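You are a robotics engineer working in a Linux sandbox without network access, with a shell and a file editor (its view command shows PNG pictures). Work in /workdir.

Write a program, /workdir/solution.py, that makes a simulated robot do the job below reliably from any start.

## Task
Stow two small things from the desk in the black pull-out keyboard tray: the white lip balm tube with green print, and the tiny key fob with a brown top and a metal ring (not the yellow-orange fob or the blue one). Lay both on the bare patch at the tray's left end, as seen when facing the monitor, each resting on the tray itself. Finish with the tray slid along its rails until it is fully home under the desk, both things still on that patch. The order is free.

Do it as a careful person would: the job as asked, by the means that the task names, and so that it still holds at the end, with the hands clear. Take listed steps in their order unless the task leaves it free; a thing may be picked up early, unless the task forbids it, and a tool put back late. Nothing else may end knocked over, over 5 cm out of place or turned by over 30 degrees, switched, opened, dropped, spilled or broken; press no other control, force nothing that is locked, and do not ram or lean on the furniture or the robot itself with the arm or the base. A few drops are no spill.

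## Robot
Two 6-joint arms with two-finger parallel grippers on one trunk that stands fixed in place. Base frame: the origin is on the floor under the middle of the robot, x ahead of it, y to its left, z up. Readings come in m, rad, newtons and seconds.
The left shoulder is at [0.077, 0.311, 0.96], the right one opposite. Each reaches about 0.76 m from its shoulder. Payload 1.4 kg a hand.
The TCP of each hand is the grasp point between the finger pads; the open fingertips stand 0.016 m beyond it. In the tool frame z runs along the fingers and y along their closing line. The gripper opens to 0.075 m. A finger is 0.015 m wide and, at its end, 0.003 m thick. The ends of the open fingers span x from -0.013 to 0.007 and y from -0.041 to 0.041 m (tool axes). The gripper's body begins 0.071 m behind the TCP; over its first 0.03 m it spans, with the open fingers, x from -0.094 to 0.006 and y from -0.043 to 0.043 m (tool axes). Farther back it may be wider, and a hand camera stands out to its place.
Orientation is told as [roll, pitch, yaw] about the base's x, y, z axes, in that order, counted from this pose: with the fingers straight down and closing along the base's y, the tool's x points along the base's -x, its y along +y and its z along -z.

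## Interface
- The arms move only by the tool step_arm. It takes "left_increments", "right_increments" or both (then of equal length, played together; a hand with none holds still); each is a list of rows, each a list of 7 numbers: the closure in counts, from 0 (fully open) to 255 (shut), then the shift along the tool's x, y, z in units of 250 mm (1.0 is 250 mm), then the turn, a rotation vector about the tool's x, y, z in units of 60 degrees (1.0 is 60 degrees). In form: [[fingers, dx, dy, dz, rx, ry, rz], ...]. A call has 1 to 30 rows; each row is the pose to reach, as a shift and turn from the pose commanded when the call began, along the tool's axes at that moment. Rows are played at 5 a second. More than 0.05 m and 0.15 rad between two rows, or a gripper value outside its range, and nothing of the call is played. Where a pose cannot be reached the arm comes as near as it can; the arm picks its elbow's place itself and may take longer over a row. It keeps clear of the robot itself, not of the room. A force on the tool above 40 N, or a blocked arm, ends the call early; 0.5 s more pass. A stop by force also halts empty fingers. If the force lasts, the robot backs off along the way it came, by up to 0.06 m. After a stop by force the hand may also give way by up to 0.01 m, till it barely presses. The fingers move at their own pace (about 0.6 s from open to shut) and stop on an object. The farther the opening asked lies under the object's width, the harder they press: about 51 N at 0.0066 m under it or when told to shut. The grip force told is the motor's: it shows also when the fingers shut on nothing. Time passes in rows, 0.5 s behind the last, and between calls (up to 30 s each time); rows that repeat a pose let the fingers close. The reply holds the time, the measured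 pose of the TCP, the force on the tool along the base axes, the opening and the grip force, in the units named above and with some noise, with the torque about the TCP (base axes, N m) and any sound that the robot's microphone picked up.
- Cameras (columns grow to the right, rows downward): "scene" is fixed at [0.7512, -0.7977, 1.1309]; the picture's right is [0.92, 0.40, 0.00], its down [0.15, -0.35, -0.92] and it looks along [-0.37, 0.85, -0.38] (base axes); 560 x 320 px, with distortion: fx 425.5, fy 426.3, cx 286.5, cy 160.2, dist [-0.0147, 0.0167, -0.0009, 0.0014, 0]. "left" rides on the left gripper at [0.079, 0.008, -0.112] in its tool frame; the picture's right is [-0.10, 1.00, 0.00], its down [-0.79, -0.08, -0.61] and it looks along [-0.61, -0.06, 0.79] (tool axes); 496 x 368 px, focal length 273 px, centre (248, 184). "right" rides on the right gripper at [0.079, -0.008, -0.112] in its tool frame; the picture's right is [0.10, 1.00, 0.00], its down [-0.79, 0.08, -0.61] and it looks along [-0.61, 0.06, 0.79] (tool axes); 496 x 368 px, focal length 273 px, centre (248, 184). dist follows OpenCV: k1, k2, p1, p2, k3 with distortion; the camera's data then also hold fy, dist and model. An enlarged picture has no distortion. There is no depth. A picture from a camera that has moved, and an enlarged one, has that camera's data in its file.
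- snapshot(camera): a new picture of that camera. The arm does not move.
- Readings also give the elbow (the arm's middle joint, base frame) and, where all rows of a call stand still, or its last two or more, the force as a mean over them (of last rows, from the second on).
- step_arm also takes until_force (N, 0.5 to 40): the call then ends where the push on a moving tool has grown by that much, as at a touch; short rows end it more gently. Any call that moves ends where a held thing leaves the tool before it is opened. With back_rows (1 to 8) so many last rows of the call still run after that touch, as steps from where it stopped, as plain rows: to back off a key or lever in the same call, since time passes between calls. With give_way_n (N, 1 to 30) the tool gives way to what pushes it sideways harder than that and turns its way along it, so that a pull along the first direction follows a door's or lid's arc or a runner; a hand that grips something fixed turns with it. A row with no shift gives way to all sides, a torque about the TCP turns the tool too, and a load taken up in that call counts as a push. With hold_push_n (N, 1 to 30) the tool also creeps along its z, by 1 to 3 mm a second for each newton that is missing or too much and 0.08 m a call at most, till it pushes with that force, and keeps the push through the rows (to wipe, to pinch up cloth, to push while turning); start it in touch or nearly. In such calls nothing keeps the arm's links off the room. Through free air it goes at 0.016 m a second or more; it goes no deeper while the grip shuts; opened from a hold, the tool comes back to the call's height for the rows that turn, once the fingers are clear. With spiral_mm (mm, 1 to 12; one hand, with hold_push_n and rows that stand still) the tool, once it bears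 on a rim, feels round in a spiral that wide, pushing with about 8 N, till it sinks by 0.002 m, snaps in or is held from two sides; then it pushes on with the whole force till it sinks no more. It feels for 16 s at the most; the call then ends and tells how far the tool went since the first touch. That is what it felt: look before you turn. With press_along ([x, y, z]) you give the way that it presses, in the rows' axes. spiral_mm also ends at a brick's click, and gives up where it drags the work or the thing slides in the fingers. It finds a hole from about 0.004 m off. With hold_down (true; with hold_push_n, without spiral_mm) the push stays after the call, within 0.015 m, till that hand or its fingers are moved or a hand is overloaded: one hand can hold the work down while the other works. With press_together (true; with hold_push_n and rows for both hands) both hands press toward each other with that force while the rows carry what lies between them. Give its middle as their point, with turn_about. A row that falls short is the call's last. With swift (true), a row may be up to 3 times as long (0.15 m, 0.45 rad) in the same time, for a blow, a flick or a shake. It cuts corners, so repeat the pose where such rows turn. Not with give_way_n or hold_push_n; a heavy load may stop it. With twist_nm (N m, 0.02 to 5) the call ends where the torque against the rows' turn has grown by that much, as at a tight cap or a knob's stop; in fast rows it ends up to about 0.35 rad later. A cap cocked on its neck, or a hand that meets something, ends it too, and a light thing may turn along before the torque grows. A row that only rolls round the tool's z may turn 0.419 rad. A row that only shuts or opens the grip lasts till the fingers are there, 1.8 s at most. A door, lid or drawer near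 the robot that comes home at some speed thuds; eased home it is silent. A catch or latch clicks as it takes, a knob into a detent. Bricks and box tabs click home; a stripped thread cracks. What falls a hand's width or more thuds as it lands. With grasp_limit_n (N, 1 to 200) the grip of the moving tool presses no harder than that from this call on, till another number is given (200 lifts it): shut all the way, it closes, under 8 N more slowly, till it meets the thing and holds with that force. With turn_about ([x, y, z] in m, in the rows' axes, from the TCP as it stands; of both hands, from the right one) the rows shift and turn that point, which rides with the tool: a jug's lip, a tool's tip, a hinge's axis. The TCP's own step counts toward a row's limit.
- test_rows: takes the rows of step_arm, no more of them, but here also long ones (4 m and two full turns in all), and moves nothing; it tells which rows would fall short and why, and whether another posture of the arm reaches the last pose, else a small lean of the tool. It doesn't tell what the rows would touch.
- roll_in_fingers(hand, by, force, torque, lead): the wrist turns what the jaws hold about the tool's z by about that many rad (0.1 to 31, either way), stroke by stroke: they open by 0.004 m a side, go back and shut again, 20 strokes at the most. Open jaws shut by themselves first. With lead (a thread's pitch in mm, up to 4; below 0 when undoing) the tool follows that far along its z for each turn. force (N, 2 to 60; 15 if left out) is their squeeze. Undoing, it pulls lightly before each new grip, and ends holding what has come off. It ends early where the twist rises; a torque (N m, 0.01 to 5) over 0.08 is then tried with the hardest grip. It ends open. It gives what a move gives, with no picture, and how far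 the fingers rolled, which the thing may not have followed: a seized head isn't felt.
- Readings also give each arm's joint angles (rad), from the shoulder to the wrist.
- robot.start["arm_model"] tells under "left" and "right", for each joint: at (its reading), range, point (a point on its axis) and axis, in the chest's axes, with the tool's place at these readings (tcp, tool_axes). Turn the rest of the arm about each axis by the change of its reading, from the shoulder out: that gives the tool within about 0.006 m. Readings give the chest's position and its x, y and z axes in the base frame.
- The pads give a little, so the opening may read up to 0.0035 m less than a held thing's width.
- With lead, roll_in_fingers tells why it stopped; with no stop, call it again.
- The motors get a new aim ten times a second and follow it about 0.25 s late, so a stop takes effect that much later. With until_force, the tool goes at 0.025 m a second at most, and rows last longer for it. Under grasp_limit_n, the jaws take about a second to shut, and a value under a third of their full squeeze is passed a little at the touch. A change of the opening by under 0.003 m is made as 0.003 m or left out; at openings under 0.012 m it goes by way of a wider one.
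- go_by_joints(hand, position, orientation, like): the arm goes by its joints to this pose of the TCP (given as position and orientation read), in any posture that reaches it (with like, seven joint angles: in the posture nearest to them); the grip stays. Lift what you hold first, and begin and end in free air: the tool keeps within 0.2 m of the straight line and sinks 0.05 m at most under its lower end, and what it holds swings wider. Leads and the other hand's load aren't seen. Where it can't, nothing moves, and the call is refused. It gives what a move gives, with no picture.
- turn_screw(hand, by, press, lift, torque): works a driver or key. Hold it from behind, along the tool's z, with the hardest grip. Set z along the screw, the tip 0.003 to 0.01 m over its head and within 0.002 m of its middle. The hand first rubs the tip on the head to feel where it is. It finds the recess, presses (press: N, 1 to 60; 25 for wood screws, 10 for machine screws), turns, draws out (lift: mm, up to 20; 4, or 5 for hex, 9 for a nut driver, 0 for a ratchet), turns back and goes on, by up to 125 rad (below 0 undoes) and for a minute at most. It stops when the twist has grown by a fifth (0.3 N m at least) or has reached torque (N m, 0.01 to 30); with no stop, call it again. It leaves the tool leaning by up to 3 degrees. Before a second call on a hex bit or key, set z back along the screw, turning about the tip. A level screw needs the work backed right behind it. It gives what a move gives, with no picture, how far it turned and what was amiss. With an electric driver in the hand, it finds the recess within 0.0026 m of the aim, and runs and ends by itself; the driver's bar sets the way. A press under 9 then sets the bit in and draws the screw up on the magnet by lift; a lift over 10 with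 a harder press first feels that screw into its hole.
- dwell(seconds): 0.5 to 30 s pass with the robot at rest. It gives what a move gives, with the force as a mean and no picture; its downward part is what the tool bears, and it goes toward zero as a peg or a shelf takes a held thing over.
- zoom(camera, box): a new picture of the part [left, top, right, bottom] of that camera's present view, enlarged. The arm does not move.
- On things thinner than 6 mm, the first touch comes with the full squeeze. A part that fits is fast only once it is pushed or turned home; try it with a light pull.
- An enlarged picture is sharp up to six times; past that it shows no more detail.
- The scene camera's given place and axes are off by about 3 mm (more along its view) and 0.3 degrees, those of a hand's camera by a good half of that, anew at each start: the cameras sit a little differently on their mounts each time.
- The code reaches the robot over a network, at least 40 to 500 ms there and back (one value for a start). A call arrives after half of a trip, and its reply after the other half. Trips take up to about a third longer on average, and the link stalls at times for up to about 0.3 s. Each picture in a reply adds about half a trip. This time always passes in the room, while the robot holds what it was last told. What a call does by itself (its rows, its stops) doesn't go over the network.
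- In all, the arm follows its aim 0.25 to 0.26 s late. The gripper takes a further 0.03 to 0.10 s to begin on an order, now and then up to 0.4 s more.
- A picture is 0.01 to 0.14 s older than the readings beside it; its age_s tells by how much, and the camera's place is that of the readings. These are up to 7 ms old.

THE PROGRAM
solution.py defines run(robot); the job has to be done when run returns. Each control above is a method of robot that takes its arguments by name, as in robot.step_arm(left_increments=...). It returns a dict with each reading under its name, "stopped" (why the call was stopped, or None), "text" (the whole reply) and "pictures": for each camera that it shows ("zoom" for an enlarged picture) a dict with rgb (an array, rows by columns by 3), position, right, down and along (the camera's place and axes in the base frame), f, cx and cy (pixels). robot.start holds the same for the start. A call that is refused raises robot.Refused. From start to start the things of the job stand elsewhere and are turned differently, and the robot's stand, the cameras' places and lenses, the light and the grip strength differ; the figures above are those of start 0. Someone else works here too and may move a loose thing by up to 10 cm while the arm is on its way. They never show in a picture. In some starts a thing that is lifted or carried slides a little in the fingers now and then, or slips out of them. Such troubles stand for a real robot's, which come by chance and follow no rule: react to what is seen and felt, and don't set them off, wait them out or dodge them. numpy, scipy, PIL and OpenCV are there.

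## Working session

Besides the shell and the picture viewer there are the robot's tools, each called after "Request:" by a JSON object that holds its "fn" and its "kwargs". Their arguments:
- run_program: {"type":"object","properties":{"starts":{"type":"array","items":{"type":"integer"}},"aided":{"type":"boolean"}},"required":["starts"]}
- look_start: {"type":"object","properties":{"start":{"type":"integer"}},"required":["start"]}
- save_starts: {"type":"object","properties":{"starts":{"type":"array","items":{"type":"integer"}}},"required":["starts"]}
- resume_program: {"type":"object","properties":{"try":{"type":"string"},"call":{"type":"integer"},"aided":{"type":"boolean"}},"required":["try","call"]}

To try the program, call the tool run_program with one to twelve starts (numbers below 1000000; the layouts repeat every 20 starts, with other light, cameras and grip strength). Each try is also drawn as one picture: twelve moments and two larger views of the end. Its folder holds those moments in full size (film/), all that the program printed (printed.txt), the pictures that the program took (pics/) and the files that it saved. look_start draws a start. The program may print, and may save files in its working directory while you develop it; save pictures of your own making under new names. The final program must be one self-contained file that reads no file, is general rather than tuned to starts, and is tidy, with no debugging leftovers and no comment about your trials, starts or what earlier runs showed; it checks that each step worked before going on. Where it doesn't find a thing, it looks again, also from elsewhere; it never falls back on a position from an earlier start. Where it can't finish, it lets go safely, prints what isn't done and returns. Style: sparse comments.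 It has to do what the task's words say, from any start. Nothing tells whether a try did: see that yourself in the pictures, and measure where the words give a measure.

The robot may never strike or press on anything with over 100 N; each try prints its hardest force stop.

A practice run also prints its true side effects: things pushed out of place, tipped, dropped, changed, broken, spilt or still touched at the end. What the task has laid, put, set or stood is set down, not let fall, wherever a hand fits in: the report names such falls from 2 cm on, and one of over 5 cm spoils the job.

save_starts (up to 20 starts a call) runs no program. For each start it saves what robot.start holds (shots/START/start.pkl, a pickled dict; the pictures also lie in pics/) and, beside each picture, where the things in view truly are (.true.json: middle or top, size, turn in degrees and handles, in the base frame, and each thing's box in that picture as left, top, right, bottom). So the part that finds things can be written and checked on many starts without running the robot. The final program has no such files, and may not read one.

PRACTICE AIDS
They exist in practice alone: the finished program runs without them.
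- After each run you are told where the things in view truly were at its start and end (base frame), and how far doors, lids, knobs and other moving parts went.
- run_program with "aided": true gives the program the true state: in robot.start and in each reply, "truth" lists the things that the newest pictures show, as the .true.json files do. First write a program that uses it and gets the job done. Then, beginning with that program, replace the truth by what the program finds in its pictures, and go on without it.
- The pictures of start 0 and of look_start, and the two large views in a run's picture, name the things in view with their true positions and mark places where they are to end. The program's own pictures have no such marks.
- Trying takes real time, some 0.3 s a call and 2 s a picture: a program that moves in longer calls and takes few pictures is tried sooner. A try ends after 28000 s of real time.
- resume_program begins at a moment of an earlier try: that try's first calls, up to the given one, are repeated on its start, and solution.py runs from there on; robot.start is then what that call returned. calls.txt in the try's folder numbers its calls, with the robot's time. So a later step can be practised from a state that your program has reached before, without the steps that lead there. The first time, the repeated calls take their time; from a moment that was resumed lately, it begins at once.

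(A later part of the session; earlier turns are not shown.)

View /workdir/v/m.png

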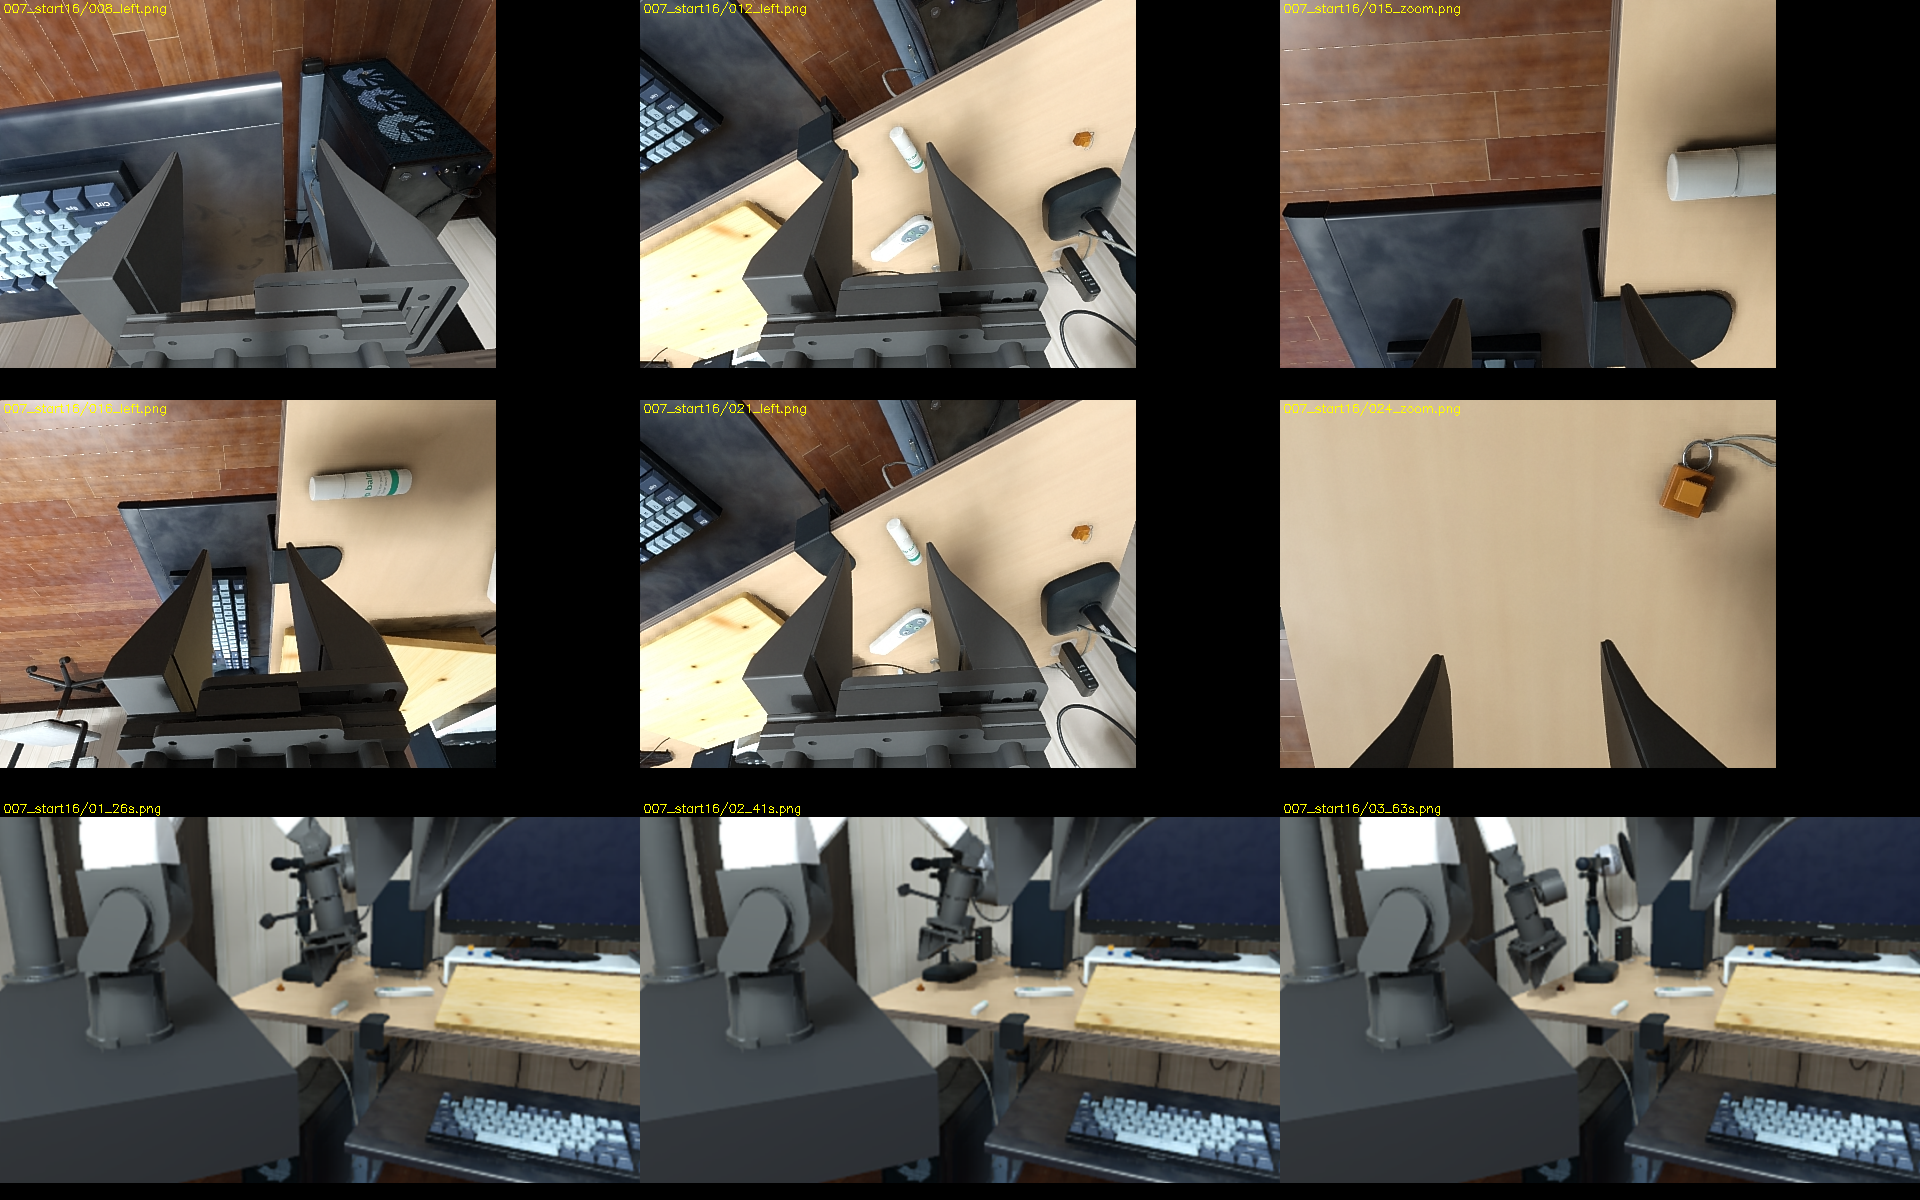

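```bash
cd /workdir/dev; ls -la . ; cat p0_head.py p1_furniture.py
```

```text
total 96
drwxr-xr-x 2 agent agent  4096 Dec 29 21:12 .
drwxr-xr-x 9 agent agent  4096 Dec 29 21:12 ..
-rw-r--r-- 1 agent agent  2427 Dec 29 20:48 base.py
-rwxr-xr-x 1 agent agent   293 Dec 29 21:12 build.sh
-rw-r--r-- 1 agent agent  1253 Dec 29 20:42 e1.py
-rw-r--r-- 1 agent agent  2325 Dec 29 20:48 e2.py
-rw-r--r-- 1 agent agent  1945 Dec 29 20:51 e3.py
-rw-r--r-- 1 agent agent  2498 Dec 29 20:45 geo.py
-rw-r--r-- 1 agent agent   397 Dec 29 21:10 lib.py
-rw-r--r-- 1 agent agent   606 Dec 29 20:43 mont.py
-rw-r--r-- 1 agent agent  3402 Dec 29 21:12 p0_head.py
-rw-r--r-- 1 agent agent  3388 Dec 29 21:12 p1_furniture.py
-rw-r--r-- 1 agent agent  7685 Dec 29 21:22 p2_things.py
-rw-r--r-- 1 agent agent 14054 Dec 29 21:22 p3_arm.py
-rw-r--r-- 1 agent agent 14348 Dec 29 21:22 p4_job.py
-rw-r--r-- 1 agent agent  4569 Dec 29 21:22 wrap.py
"""Stow the lip balm and the brown key fob in the keyboard tray, then slide the tray home.

All planning is done in the desk's frame, which is found in the pictures: x to the right as seen
facing the monitor, y toward the monitor, z up from the floor, the origin under the middle of the
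bare patch of the pulled-out tray.
"""
from dataclasses import dataclass

import cv2
import numpy as np
from scipy.optimize import minimize
from scipy.spatial.transform import Rotation

# The furniture, in the desk's frame (m).
DESK_TOP, TRAY_TOP = 0.707, 0.568
DESK_LEFT, DESK_FRONT = -0.43, 0.078
CLAMP_X, BOARD_LEFT = -0.081, 0.03
TRAY_LEFT, TRAY_FRONT, TRAY_FACE, TRAY_TRAVEL = -0.057, -0.121, -0.114, 0.24
KEYBOARD_LEFT = 0.06
PATCH = np.array([0.052, 0.09])

UP = np.array([0.0, 0.0, 1.0])
FINGERS_DOWN = np.diag([-1.0, 1.0, -1.0])


class Trouble(Exception):
    pass


def turn(vector):
    return Rotation.from_rotvec(vector).as_matrix()


def spin(angle):
    return turn(np.multiply.outer(angle, UP))


def rotvec(matrix):
    return Rotation.from_matrix(matrix).as_rotvec()


def wrap(angle, period=2 * np.pi):
    return (angle + period / 2) % period - period / 2


def tool(heading, pitch=0.0, roll=0.0):
    """Tool axes, from degrees. The camera trails the heading; pitch swings the tips ahead, roll to the right."""
    angles = np.stack(np.broadcast_arrays(heading, np.negative(pitch), np.negative(roll)), -1)
    return Rotation.from_euler("ZYX", angles, degrees=True).as_matrix() @ FINGERS_DOWN


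def combinations(*values):
    return [a.ravel() for a in np.meshgrid(*values, indexing="ij")]


@dataclass
class Frame:
    origin: np.ndarray
    axes: np.ndarray

    def point(self, base_point):
        return (np.asarray(base_point) - self.origin) @ self.axes

    def shifted(self, x, y, angle=0.0):
        return Frame(self.origin + self.axes @ [x, y, 0.0], self.axes @ spin(angle))


BASE = Frame(np.zeros(3), np.eye(3))


class View:
    """A picture with its camera, in a given frame."""

    def __init__(self, picture, frame):
        self.rgb = picture["rgb"].astype(np.float32)
        self.position = frame.point(picture["position"])
        self.axes = frame.axes.T @ np.array([picture[k] for k in ("right", "down", "along")]).T
        self.focal = np.array([picture["f"], picture.get("fy", picture["f"])])
        self.centre = np.array([picture["cx"], picture["cy"]]) - 0.5
        self.dist = picture.get("dist")

    def pixels(self, points):
        local = (points - self.position) @ self.axes
        x, y = (local[..., i] / np.maximum(local[..., 2], 1e-3) for i in (0, 1))
        if self.dist is not None:
            k1, k2, p1, p2, k3 = self.dist
            r = np.minimum(x * x + y * y, 2.0)
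            gain = 1 + r * (k1 + r * (k2 + r * k3))
            x, y = (x * gain + 2 * p1 * x * y + p2 * (r + 2 * x * x),
                    y * gain + 2 * p2 * x * y + p1 * (r + 2 * y * y))
        return np.stack([x, y], -1) * self.focal + self.centre

    def on_level(self, pixel, z):
        ray = self.axes @ np.append((pixel - self.centre) / self.focal, 1.0)
        return self.position + ray * (z - self.position[2]) / min(ray[2], -1e-3)

    def sample(self, image, points, outside=0.0):
        at = np.clip(self.pixels(points), -1e4, 1e4).astype(np.float32)
        return cv2.remap(image, at[..., 0], at[..., 1], cv2.INTER_LINEAR, borderValue=(outside,) * 3)


# ---------------------------------------------------------------- finding the furniture

# Patterns: (x0, x1, y0, y1, weight) boxes that are high or low in a colour measure.
DESK_PATTERN = [
    (DESK_LEFT + 0.04, CLAMP_X - 0.025, DESK_FRONT, DESK_FRONT + 0.018, 1.0),
    (DESK_LEFT + 0.04, CLAMP_X - 0.025, DESK_FRONT - 0.018, DESK_FRONT, -1.0),
    (CLAMP_X + 0.025, 0.2, DESK_FRONT, DESK_FRONT + 0.012, 0.5),
    (CLAMP_X + 0.025, 0.2, DESK_FRONT - 0.012, DESK_FRONT, -0.5),
    (CLAMP_X - 0.02, CLAMP_X + 0.02, DESK_FRONT + 0.004, DESK_FRONT + 0.05, -1.0),
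    (CLAMP_X - 0.042, CLAMP_X - 0.022, DESK_FRONT + 0.004, DESK_FRONT + 0.05, 0.5),
    (CLAMP_X + 0.022, CLAMP_X + 0.042, DESK_FRONT + 0.004, DESK_FRONT + 0.05, 0.5),
]
CORNER_PATTERN = [
    (0.0, 0.012, 0.0, 0.08, 0.5), (-0.012, 0.0, 0.0, 0.08, -0.5),
    (0.0, 0.1, 0.0, 0.012, 0.5), (0.0, 0.1, -0.012, 0.0, -0.5),
]


def woodness(rgb):
    red, green, blue = np.moveaxis(rgb, -1, 0)
    warm = np.clip(((red - blue) / (red + 1) - 0.02) / 0.06, 0, 1)
    level = np.percentile(green[warm > 0.5], 85) if (warm > 0.5).any() else 255.0
    return (warm * np.clip((green / level - 0.35) / 0.45, 0, 1)).astype(np.float32)


def greyness(rgb):
    """High on the blue-black tray, low on the red-brown floor."""
    red, _, blue = np.moveaxis(cv2.GaussianBlur(rgb, (0, 0), 1.0), -1, 0)
    return np.clip(((blue - red) / (blue + red + 10) + 0.25) / 0.25, 0, 1).astype(np.float32)


def match(view, image, pattern, z, around, angles, reach, cell):
    """Best score, shift and turn of a pattern that lies at height z."""
    boxes = np.round(np.array(pattern)[:, :4] / cell).astype(int)
    n = int(round(reach / cell))
    x0, y0 = boxes[:, 0].min(), boxes[:, 2].min()
    kernel = np.zeros((boxes[:, 3].max() - y0, boxes[:, 1].max() - x0), np.float32)
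    for (a, b, c, d), box in zip(boxes, pattern):
        kernel[c - y0:d - y0, a - x0:b - x0] += box[4] / ((b - a) * (d - c))
    x, y = np.meshgrid(np.arange(kernel.shape[1] + 2 * n) + x0 - n, np.arange(kernel.shape[0] + 2 * n) + y0 - n)
    grid = np.stack([(x + 0.5) * cell, (y + 0.5) * cell, np.full(x.shape, z)], -1)
    best = (-np.inf, 0.0, 0.0, 0.0)
    for angle in angles:
        flat = view.sample(image, grid @ spin(angle).T + [*around, 0.0], 0.5)
        _, score, _, (i, j) = cv2.minMaxLoc(cv2.matchTemplate(flat, kernel, cv2.TM_CCORR))
        if score > best[0]:
            shift = spin(angle)[:2, :2] @ [(i - n) * cell, (j - n) * cell] + around
            best = (score, *shift, angle)
    return best


def find_desk(picture):
    """The desk's frame, from its front edge and the tray's clamp on it, or None."""
    view = View(picture, BASE)
    wood = woodness(view.rgb)
    _, x, y, angle = match(view, wood, DESK_PATTERN, DESK_TOP, (0.45, 0.0), np.radians(np.arange(-170, -9, 2)), 0.36, 0.004)
    fine = angle + np.radians(np.arange(-3, 3.1, 0.25))
    score, x, y, angle = match(view, wood, DESK_PATTERN, DESK_TOP, (x, y), fine, 0.02, 0.001)
    return BASE.shifted(x, y, angle) if score > 1.1 else None


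def find_tray(view):
    """How far the tray's front left corner lies from where it is expected, or None."""
    corner = (TRAY_LEFT, TRAY_FRONT)
    score, x, y, _ = match(view, greyness(view.rgb), CORNER_PATTERN, TRAY_TOP, corner, np.radians(np.arange(-8, 9)), 0.06, 0.001)
    return np.array([x, y]) - corner if score > 0.5 else None
```

```bash
cd /workdir/dev; cat p2_things.py p3_arm.py
```

```text
# ---------------------------------------------------------------- finding the things

def ramp(value, zero, one):
    return np.clip((value - zero) / (one - zero), 0, 1).astype(np.float32)


def block(half, z0, z1):
    return np.array([(x, y, z) for x in (-half, half) for y in (-half, half) for z in (z0, z1)])


def circle(radius, count=16):
    angles = np.linspace(0, 2 * np.pi, count, endpoint=False)
    return radius * np.cos(angles), radius * np.sin(angles)


@dataclass
class Sighting:
    x: float
    y: float
    angle: float
    level: float
    score: float

    @property
    def xy(self):
        return np.array([self.x, self.y])

    @property
    def middle(self):
        return np.array([self.x, self.y, self.level + PINCH_HEIGHT])

    @property
    def in_tray(self):
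        return self.level < (DESK_TOP + TRAY_TOP) / 2

    def place(self, points):
        return points @ spin(self.angle).T + [self.x, self.y, self.level]


class Crop:
    """The picture round a point, at a fixed scale, for fitting outlines."""
    CELL, SIZE = 0.0006, 240

    def __init__(self, view, point):
        self.view = view
        self.scale = ((point - view.position) @ view.axes[:, 2]) / (view.focal[0] * self.CELL)
        self.offset = self.SIZE / 2 - self.scale * view.pixels(point)
        warp = np.column_stack([self.scale * np.eye(2), self.offset])
        smooth = cv2.GaussianBlur(view.rgb, (0, 0), max(0.5, 0.5 / self.scale))
        self.rgb = cv2.warpAffine(smooth, warp, (self.SIZE, self.SIZE))

    def pixels(self, points):
        return self.view.pixels(points) * self.scale + self.offset

    def outline(self, parts, seen):
        mask = np.zeros((self.SIZE, self.SIZE), np.uint8)
        for part in parts:
            hull = cv2.convexHull(np.round(self.pixels(seen.place(part)) * 16).astype(np.int32))
            cv2.fillConvexPoly(mask, hull, 255, cv2.LINE_AA, 4)
        return mask.astype(np.float32) / 255

    def fit(self, measure, parts, guesses):
        """The pose whose outline covers the measure best, scored by its contrast with the rim."""
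        level, gain = guesses[0].level, measure - 0.5
        unit = np.array([0.002, 0.002, 0.12])

        def cost(pose):
            return -float((self.outline(parts, Sighting(*pose * unit, level, 0.0)) * gain).sum())

        starts = sorted((np.array([g.x, g.y, g.angle]) / unit for g in guesses), key=cost)[:3]
        best = min((minimize(cost, s, method="Nelder-Mead",
                             options={"initial_simplex": s + np.eye(4, 3), "xatol": 0.05, "fatol": 0.5})
                    for s in starts), key=lambda result: result.fun)
        seen = Sighting(*best.x * unit, level, 0.0)
        inside = self.outline(parts, seen)
        rim = cv2.dilate(inside, np.ones((17, 17))) - cv2.dilate(inside, np.ones((5, 5)))
        seen.score = (inside * measure).sum() / (inside.sum() + 1) - (rim * measure).sum() / (rim.sum() + 1)
        return seen


class Thing:
    WIDTH = 0.016

    def find(self, view, level, area):
        """The best sighting on a surface at this height, within (x0, x1, y0, y1), or None."""
        marks = (self.mark(cv2.GaussianBlur(view.rgb, (0, 0), 0.7)) > 0.5).astype(np.uint8)
        _, _, stats, centres = cv2.connectedComponentsWithStats(marks)
        seeds = []
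        for count, centre in zip(stats[1:, cv2.CC_STAT_AREA], centres[1:]):
            point = view.on_level(centre, level + self.WIDTH / 2)
            size = count * (((point - view.position) @ view.axes[:, 2]) / view.focal[0]) ** 2
            if area[0] < point[0] < area[1] and area[2] < point[1] < area[3] and self.MARK[0] < size < self.MARK[1]:
                seeds.append((size, point))
        seeds.sort(key=lambda seed: -seed[0])
        found = [self.examine(Crop(view, point), point, level) for _, point in seeds[:6]]
        best = max(found, key=lambda seen: seen.score, default=None)
        return best if best and best.score > 0.55 else None


class Fob(Thing):
    """A brown cube with a button on top; its x points to the ring, from which a cord runs to -y."""
    name = "key fob"
    MARK = (1.0e-4, 8e-4)
    PARTS = [block(0.0067, 0.0005, 0.0105), block(0.0036, 0.0105, 0.0165)]
    TAIL = np.array([(0.0115 + x, y, 0.002) for x, y in zip(*circle(0.0045, 8))]
                    + [(0.016 + 0.006 * s, -0.003 - 0.026 * s, 0.001) for s in np.linspace(0, 1, 12)])
    FOOT = np.vstack([block(0.008, 0.0, 0.0)[::2], TAIL[::2], [(0.026, -0.03, 0.0)]])
    PITCH, SLACK = 22, 0.0035
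    SPOTS = np.column_stack(combinations([-0.016, -0.004, 0.008, 0.016], [-0.05, -0.02, 0.0, 0.01, 0.02, 0.03]))

    @staticmethod
    def mark(rgb):
        red, green, blue = np.moveaxis(rgb, -1, 0) + 1
        return ramp(blue / red, 0.52, 0.36) * ramp(green / red, 0.86, 0.78) * ramp(green / red, 0.3, 0.38) * ramp(red, 15, 25)

    @staticmethod
    def awkwardness(axes):
        tilt = np.degrees(np.arccos(np.clip(axes[:, 2, 2], -1, 1)))
        return 0.2 * tilt + 0.02 * tilt ** 2

    def examine(self, crop, point, level):
        guesses = [Sighting(*point[:2], angle, level, 0.0) for angle in np.radians(np.arange(0, 90, 15))]
        seen = crop.fit(self.mark(crop.rgb), self.PARTS, guesses)
        shade = np.log(crop.rgb[..., 0] + 20)
        thin = cv2.morphologyEx(shade, cv2.MORPH_TOPHAT if seen.in_tray else cv2.MORPH_BLACKHAT, np.ones((7, 7)))
        body = cv2.dilate(crop.outline(self.PARTS, seen), np.ones((7, 7)))
        thin = cv2.dilate(np.minimum(thin, 0.3) * (1 - body), np.ones((9, 9)))

        def tail(angle):
            at = crop.pixels(Sighting(seen.x, seen.y, angle, level, 0.0).place(self.TAIL))
            column, row = np.clip(np.round(at).astype(int), 0, crop.SIZE - 1).T
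            return thin[row, column].mean()

        seen.angle = max(seen.angle + np.arange(4) * np.pi / 2, key=tail)
        return seen


class Balm(Thing):
    """A white tube; its x points to the end with the green band."""
    name = "lip balm"
    MARK = (1.2e-5, 4e-4)
    BAND = 0.023
    PARTS = [np.array([(x, y, 0.008 + z) for x in (-0.033, 0.033) for y, z in zip(*circle(0.008))])]
    FOOT = np.array([(x, y, 0.0) for x in np.linspace(-0.033, 0.033, 7) for y in (-0.008, 0.008)])
    PITCH, SLACK = 12, 0.007
    SPOTS = np.column_stack(combinations([-0.02, -0.012, -0.026, 0.0], [-0.042, -0.03, -0.018]))

    @staticmethod
    def mark(rgb):
        red, green, blue = np.moveaxis(rgb, -1, 0) + 8
        return ramp((green - red) / (green + red), 0.07, 0.15) * ramp(green / blue, 0.88, 0.96) * ramp(green, 45, 65)

    @staticmethod
    def awkwardness(axes):
        """It should lie level, and along the rails so that it doesn't roll when the tray slides."""
        across, _, slope = np.degrees(np.arcsin(np.clip(np.abs(axes[:, :, 0]), 0, 1))).T
        return 1.5 * slope + 0.3 * across

    def examine(self, crop, point, level):
        guesses = [Sighting(*(point - self.BAND * spin(angle)[:, 0])[:2], angle, level, 0.0)
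                   for angle in np.radians(np.arange(0, 360, 8))]
        red, green, blue = np.moveaxis(crop.rgb, -1, 0) + 1
        if guesses[0].in_tray:
            dark = np.median(red[red > 2])
            white = ramp(red, dark + 0.25 * (np.percentile(red, 98) - dark), dark + 0.55 * (np.percentile(red, 98) - dark))
        else:
            cool = (blue - red) / (blue + red)
            wood = woodness(crop.rgb) > 0.7
            tint, bright = (np.median(cool[wood]), np.median(green[wood])) if wood.any() else (0.0, 255.0)
            white = ramp(cool - tint, 0.02, 0.08) * ramp(green / bright, 0.5, 0.65)
        return crop.fit(np.maximum(white, self.mark(crop.rgb)), self.PARTS, guesses)


# ---------------------------------------------------------------- reach and clearance

# Boxes to keep clear of: (x0, x1, y0, y1, z0, z1).
ROOM = np.array([
    (DESK_LEFT, 1.0, DESK_FRONT, 0.8, DESK_TOP - 0.026, DESK_TOP),
    (CLAMP_X - 0.025, CLAMP_X + 0.025, DESK_FRONT - 0.006, 0.145, 0.61, DESK_TOP + 0.005),
    (BOARD_LEFT, 0.7, 0.095, 0.2, DESK_TOP, 0.75),
    (BOARD_LEFT, 0.7, 0.2, 0.5, DESK_TOP, 0.81),
    (-0.145, 0.0, 0.275, 0.365, DESK_TOP, 0.724),  # remote control
    (-0.43, -0.315, 0.35, 0.535, DESK_TOP, 0.745),  # microphone: foot, pole, boom
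    (-0.405, -0.345, 0.385, 0.47, DESK_TOP, 1.0),
    (-0.41, -0.355, 0.275, 0.7, 0.985, 1.025),
    (-0.215, -0.06, 0.475, 0.7, DESK_TOP, 0.97),  # speaker
    (TRAY_LEFT, 0.62, TRAY_FRONT, 0.21, TRAY_TOP - 0.02, TRAY_TOP),
    (TRAY_LEFT, 0.62, TRAY_FRONT, -0.092, TRAY_TOP, 0.58),
    (KEYBOARD_LEFT, 0.43, -0.08, 0.06, TRAY_TOP, 0.606),
])
WITHOUT_TRAY = ROOM[:-3]
# The robot's own shoulder plate and column, in the base frame.
TRUNK = np.array([(-0.2, 0.16, -0.5, 0.5, 0.79, 0.86), (-0.1, 0.08, -0.08, 0.08, 0.0, 1.4)])
# Balls (x, y, z, radius) round the hand without its fingertips, in the tool's frame.
HAND = np.array(
    [(x, y, z, 0.012) for x in (-0.082, -0.044, -0.005) for y in (-0.04, 0.0, 0.04) for z in (-0.067, -0.092)]
    + [(-0.044, 0.0, z, 0.036) for z in (-0.125, -0.165)]
    + [(0.079, 0.0, -0.112, 0.02), (0.035, 0.0, -0.12, 0.01)]
    + [(x, y, z, 0.006) for x, z in ((0.0, -0.025), (-0.03, -0.025), (-0.05, -0.045)) for y in (-0.03, 0.03)])
FINGERTIPS = np.array([(0.0, y, 0.004, 0.012) for y in (-0.02, 0.02)])
# Poses are those of this point between the pads, in the tool's frame. It rests this high when the tips touch.
PINCH = np.array([-0.001, 0.0, 0.010])
PINCH_HEIGHT = 0.007
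OPEN, AJAR, SHUT = 0.075, 0.042, 0.0


def box_distance(points, boxes):
    beyond = np.maximum(boxes[:, 0::2] - points[..., None, :], points[..., None, :] - boxes[:, 1::2])
    return (np.linalg.norm(np.maximum(beyond, 0), axis=-1) + np.minimum(beyond.max(-1), 0)).min(-1)


def between(a, b, shares):
    """Poses at these shares of the straight way from a to b."""
    share = shares[:, None]
    return a[0] + share * (b[0] - a[0]), turn(share * rotvec(b[1] @ a[1].T)) @ a[1]


class Chain:
    """An arm's kinematics, for many poses at once, in the base frame."""

    def __init__(self, start, side):
        model = start["arm_model"][side]
        chest, axes = np.array(start["chest position"]), np.array(start["chest axes"])
        self.at = np.array(model["at"])
        self.low, self.high = np.array(model["range"]).T
        self.points = chest + np.array(model["point"]) @ axes
        self.axes = np.array(model["axis"]) @ axes
        self.tcp = chest + np.array(model["tcp"]) @ axes
        self.tool = (np.array(model["tool_axes"]) @ axes).T

    def forward(self, joints):
        """TCP, tool axes, and each joint's point and axis."""
        rot, shift = np.tile(np.eye(3), (len(joints), 1, 1)), np.zeros((len(joints), 3))
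        points, axes = [], []
        for point, axis, change in zip(self.points, self.axes, (joints - self.at).T):
            points.append(rot @ point + shift)
            axes.append(rot @ axis)
            rot = rot @ turn(change[:, None] * axis)
            shift = points[-1] - rot @ point
        return rot @ self.tcp + shift, rot @ self.tool, np.stack(points, 1), np.stack(axes, 1)

    def solve(self, positions, rotations):
        """Joint points and whether each pose is reached, away from the limits and the stretched elbow."""
        spare = np.minimum(0.06, (self.high - self.low) / 2)
        low, high = self.low + spare, self.high - spare
        low[3] = 0.5
        joints = np.tile([self.at[0], 1.0, 0.0, 1.5, 0.0, np.pi / 2, 0.0], (len(positions), 1))
        for _ in range(25):
            tcp, rot, points, axes = self.forward(joints)
            error = np.hstack([positions - tcp, 0.2 * rotvec(rotations @ rot.transpose(0, 2, 1))])
            jacobian = np.concatenate([np.cross(axes, tcp[:, None] - points), 0.2 * axes], -1)
            step = np.linalg.solve(jacobian @ jacobian.transpose(0, 2, 1) + 1e-4 * np.eye(7), jacobian @ error[..., None])
            joints = np.clip(joints + np.clip(step[..., 0], -0.4, 0.4), low, high)
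        return points, np.linalg.norm(error, axis=1) < 0.001


class Arm:
    """One arm. A pose is (position of the pinch point, tool axes) in the desk's frame."""

    def __init__(self, robot, side, frame):
        self.robot, self.side, self.frame = robot, side, frame
        self.chain = Chain(robot.start, side)
        self.reply = robot.start
        self.command = self.measured()
        self.opening = OPEN
        tcp, rot = self.command
        self.camera = View(robot.start["pictures"][side], Frame(tcp + rot @ PINCH, rot))

    def read(self, name):
        return self.reply[f"{self.side}_{name}"]

    def measured(self):
        return np.array(self.read("position")), Rotation.from_euler("xyz", self.read("orientation")).as_matrix() @ FINGERS_DOWN

    def from_base(self, tcp, rot):
        return self.frame.point(tcp + rot @ PINCH), self.frame.axes.T @ rot

    def to_base(self, position, rot):
        rot = self.frame.axes @ rot
        return position @ self.frame.axes.T + self.frame.origin - rot @ PINCH, rot

    @property
    def pose(self):
        return self.from_base(*self.measured())

    @property
    def aim(self):
        return self.from_base(*self.command)

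    @property
    def force(self):
        return np.array(self.read("force")) @ self.frame.axes

    @property
    def width(self):
        return self.read("gripper_width")

    def clearance(self, positions, rotations, tips=False, room=ROOM):
        """Distance of arm and hand from the room for each pose; -1 where it is out of reach."""
        tcp, rot = self.to_base(positions, rotations)
        joints, reached = self.chain.solve(tcp, rot)
        hand = np.vstack([HAND, FINGERTIPS]) if tips else HAND
        forearm = [joints[:, 3] + share * (joints[:, 4] - joints[:, 3]) for share in np.linspace(0, 1, 6)]
        balls = np.concatenate([tcp[:, None] + hand[:, :3] @ rot.transpose(0, 2, 1), np.stack(forearm + [joints[:, 5]], 1)], 1)
        radii = np.append(hand[:, 3], np.full(7, 0.042))
        distance = np.minimum(box_distance(self.frame.point(balls), room), box_distance(balls, TRUNK))
        return np.where(reached, (distance - radii).min(1), -1.0)

    def choose(self, positions, rotations, cost, rises=()):
        """The cheapest pose that is clear, also at these heights above it. A millimetre of room is worth 1."""
        positions = np.broadcast_to(positions, (len(cost), 3))
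        order = np.argsort(cost)[:np.isfinite(cost).sum()]
        best, pose = np.inf, None
        for first in range(0, len(order), 400):
            batch = order[first:first + 400]
            if cost[batch[0]] >= best:
                break
            room = self.clearance(positions[batch], rotations[batch])
            for rise in rises:
                free = room > 0.006
                if free.any():
                    above = self.clearance(positions[batch[free]] + rise * UP, rotations[batch[free]], tips=True)
                    room[free] = np.minimum(room[free], above)
            total = np.where(room > 0.006, cost[batch] + 1000 * np.maximum(0.03 - room, 0), np.inf)
            if total.min() < best:
                best, index = total.min(), batch[total.argmin()]
                pose = positions[index], rotations[index]
        return pose

    def near(self, position, rot):
        """A clear pose at this position, turned as little as may be from these axes."""
        twists = np.radians(np.column_stack(combinations(np.arange(-20, 21, 5), np.arange(-20, 21, 5), np.arange(-40, 41, 10))))
        return self.choose(np.array(position), turn(twists) @ rot, np.linalg.norm(twists * [50, 50, 20], axis=1))

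    def play(self, positions, rotations, openings=None, **options):
        """Command these poses, five a second. False if the robot stopped early."""
        tcp, rot = self.to_base(positions, rotations)
        openings = np.full(len(tcp), self.opening) if openings is None else openings
        for first in range(0, len(tcp), 30):
            part = slice(first, first + 30)
            origin, axes = self.command
            rows = np.column_stack([255 * (1 - openings[part] / OPEN), (tcp[part] - origin) @ axes / 0.25,
                                    rotvec(axes.T @ rot[part]) / (np.pi / 3)])
            self.reply = self.robot.step_arm(**{f"{self.side}_increments": rows.tolist()}, **options)
            if self.reply["stopped"]:
                self.command = self.measured()
                return False
            self.command = tcp[part][-1], rot[part][-1]
        return True

    def move(self, goal, speed=0.12):
        """Take the command to the goal along a straight line, easing in and out."""
        start = self.aim
        seconds = max(np.linalg.norm(goal[0] - start[0]) / speed, np.linalg.norm(rotvec(goal[1] @ start[1].T)) / 0.45)
        count = int(np.ceil(seconds * 7.5 + 0.01))
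        share = np.arange(1, count + 1) / count
        return self.play(*between(start, goal, share * share * (3 - 2 * share)))

    def shift(self, offset, speed=0.08):
        position, rot = self.aim
        return self.move((position + offset, rot), speed)

    def settle(self, goal, tolerance=0.002):
        """The joints are soft: command past the goal till the readings agree with it."""
        for _ in range(6):
            (position, rot), (aimed, aimed_rot) = self.pose, self.aim
            error, twist = goal[0] - position, goal[1] @ rot.T
            if np.abs(error).max() < tolerance and np.linalg.norm(rotvec(twist)) < 0.03:
                break
            if np.linalg.norm(aimed - position) > 0.03 or not self.move((aimed + error, twist @ aimed_rot), 0.06):
                return False
        return True

    def route(self, goal, area):
        """Waypoints of a clear way to the goal: straight, or by one or two poses in the area."""
        start = self.aim
        ends = self.clearance(np.array([start[0], goal[0]]), np.array([start[1], goal[1]]), tips=True)
        if ends[1] < 0.004:
            return None
        wanted = 0.03 if ends[0] < -0.5 else min(0.03, ends.min() - 0.003)

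        def room(a, b):
            pairs = [between(p, q, np.linspace(0.07, 0.93, 13)) for p, q in zip(a, b)]
            return self.clearance(*map(np.concatenate, zip(*pairs)), tips=True).reshape(len(pairs), -1).min(1)

        def length(a, b):
            return np.linalg.norm(a[0] - b[0]) + 0.1 * np.linalg.norm(rotvec(a[1] @ b[1].T))

        direct = room([start], [goal])[0]
        if direct >= wanted:
            return [goal]
        random = np.random.default_rng(0)
        places = random.uniform(area[0::2], area[1::2], (1500, 3))
        outward = places - self.frame.point(self.chain.points[0])
        headings = np.degrees(np.arctan2(outward[:, 1], outward[:, 0])) + random.uniform(-100, 100, len(places))
        rotations = tool(headings, random.uniform(-5, 50, len(places)), random.uniform(-20, 20, len(places)))
        free = np.flatnonzero(self.clearance(places, rotations, tips=True) >= wanted)
        vias = sorted(((places[i], rotations[i]) for i in free), key=lambda via: length(start, via) + length(via, goal))[:200]
        ways = [(direct, [goal])]
        if vias:
            out, home = room([start] * len(vias), vias), room(vias, [goal] * len(vias))
            ways += [(min(a, b), [via, goal]) for a, b, via in zip(out, home, vias)]
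            if max(way[0] for way in ways) < wanted:
                best_out, best_home = (np.argsort(-np.minimum(side, wanted), kind="stable")[:12] for side in (out, home))
                first, second = combinations(best_out, best_home)
                link = room([vias[i] for i in first], [vias[i] for i in second])
                ways += [(min(out[i], c, home[j]), [vias[i], vias[j], goal]) for i, j, c in zip(first, second, link)]
        best, way = max(ways, key=lambda way: min(way[0], wanted))
        return way if best >= min(wanted, 0.008) else None

    def travel(self, goal, area=(-0.6, 0.1, -0.3, 0.3, 0.76, 1.12), speed=0.15):
        way = self.route(goal, area)
        return way is not None and all(self.move(pose, speed) for pose in way)

    def set_opening(self, opening, rows=2, **options):
        position, rot = self.aim
        openings = np.append(np.linspace(min(self.width, OPEN), opening, rows)[1:], opening)
        self.opening = opening
        return self.play(np.tile(position, (rows, 1)), np.tile(rot, (rows, 1, 1)), openings, **options)

    def touch_down(self, lowest):
        """Go on down in small steps till the tool stops following. False if nothing is met."""
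        heights = [self.pose[0][2]]
        while heights[-1] > lowest and len(heights) < 25:
            if not self.shift(-0.003 * UP):
                return False
            heights.append(self.pose[0][2])
            if len(heights) > 2 and heights[-3] - heights[-1] < 0.0016 and self.force[2] > 2.5:
                return self.shift(0.003 * UP)
        return False

    def lower(self, level):
        position, rot = self.pose
        if position[2] > level + 0.02:
            self.settle((np.append(position[:2], level + 0.018), rot), 0.004)
        return self.touch_down(level - 0.005)

    def look(self, at=None):
        """A picture from the hand's camera; enlarged round a point if one is given."""
        if at is None:
            return View(self.robot.snapshot(camera=self.side)["pictures"][self.side], self.frame)
        position, rot = self.pose
        size = np.array(self.camera.rgb.shape[1::-1])
        corner = np.clip(self.camera.pixels((at - position) @ rot) - size / 4, 0, size / 2)
        box = [int(value) for value in (*corner, *(corner + size / 2))]
        return View(self.robot.zoom(camera=self.side, box=box)["pictures"]["zoom"], self.frame)
```

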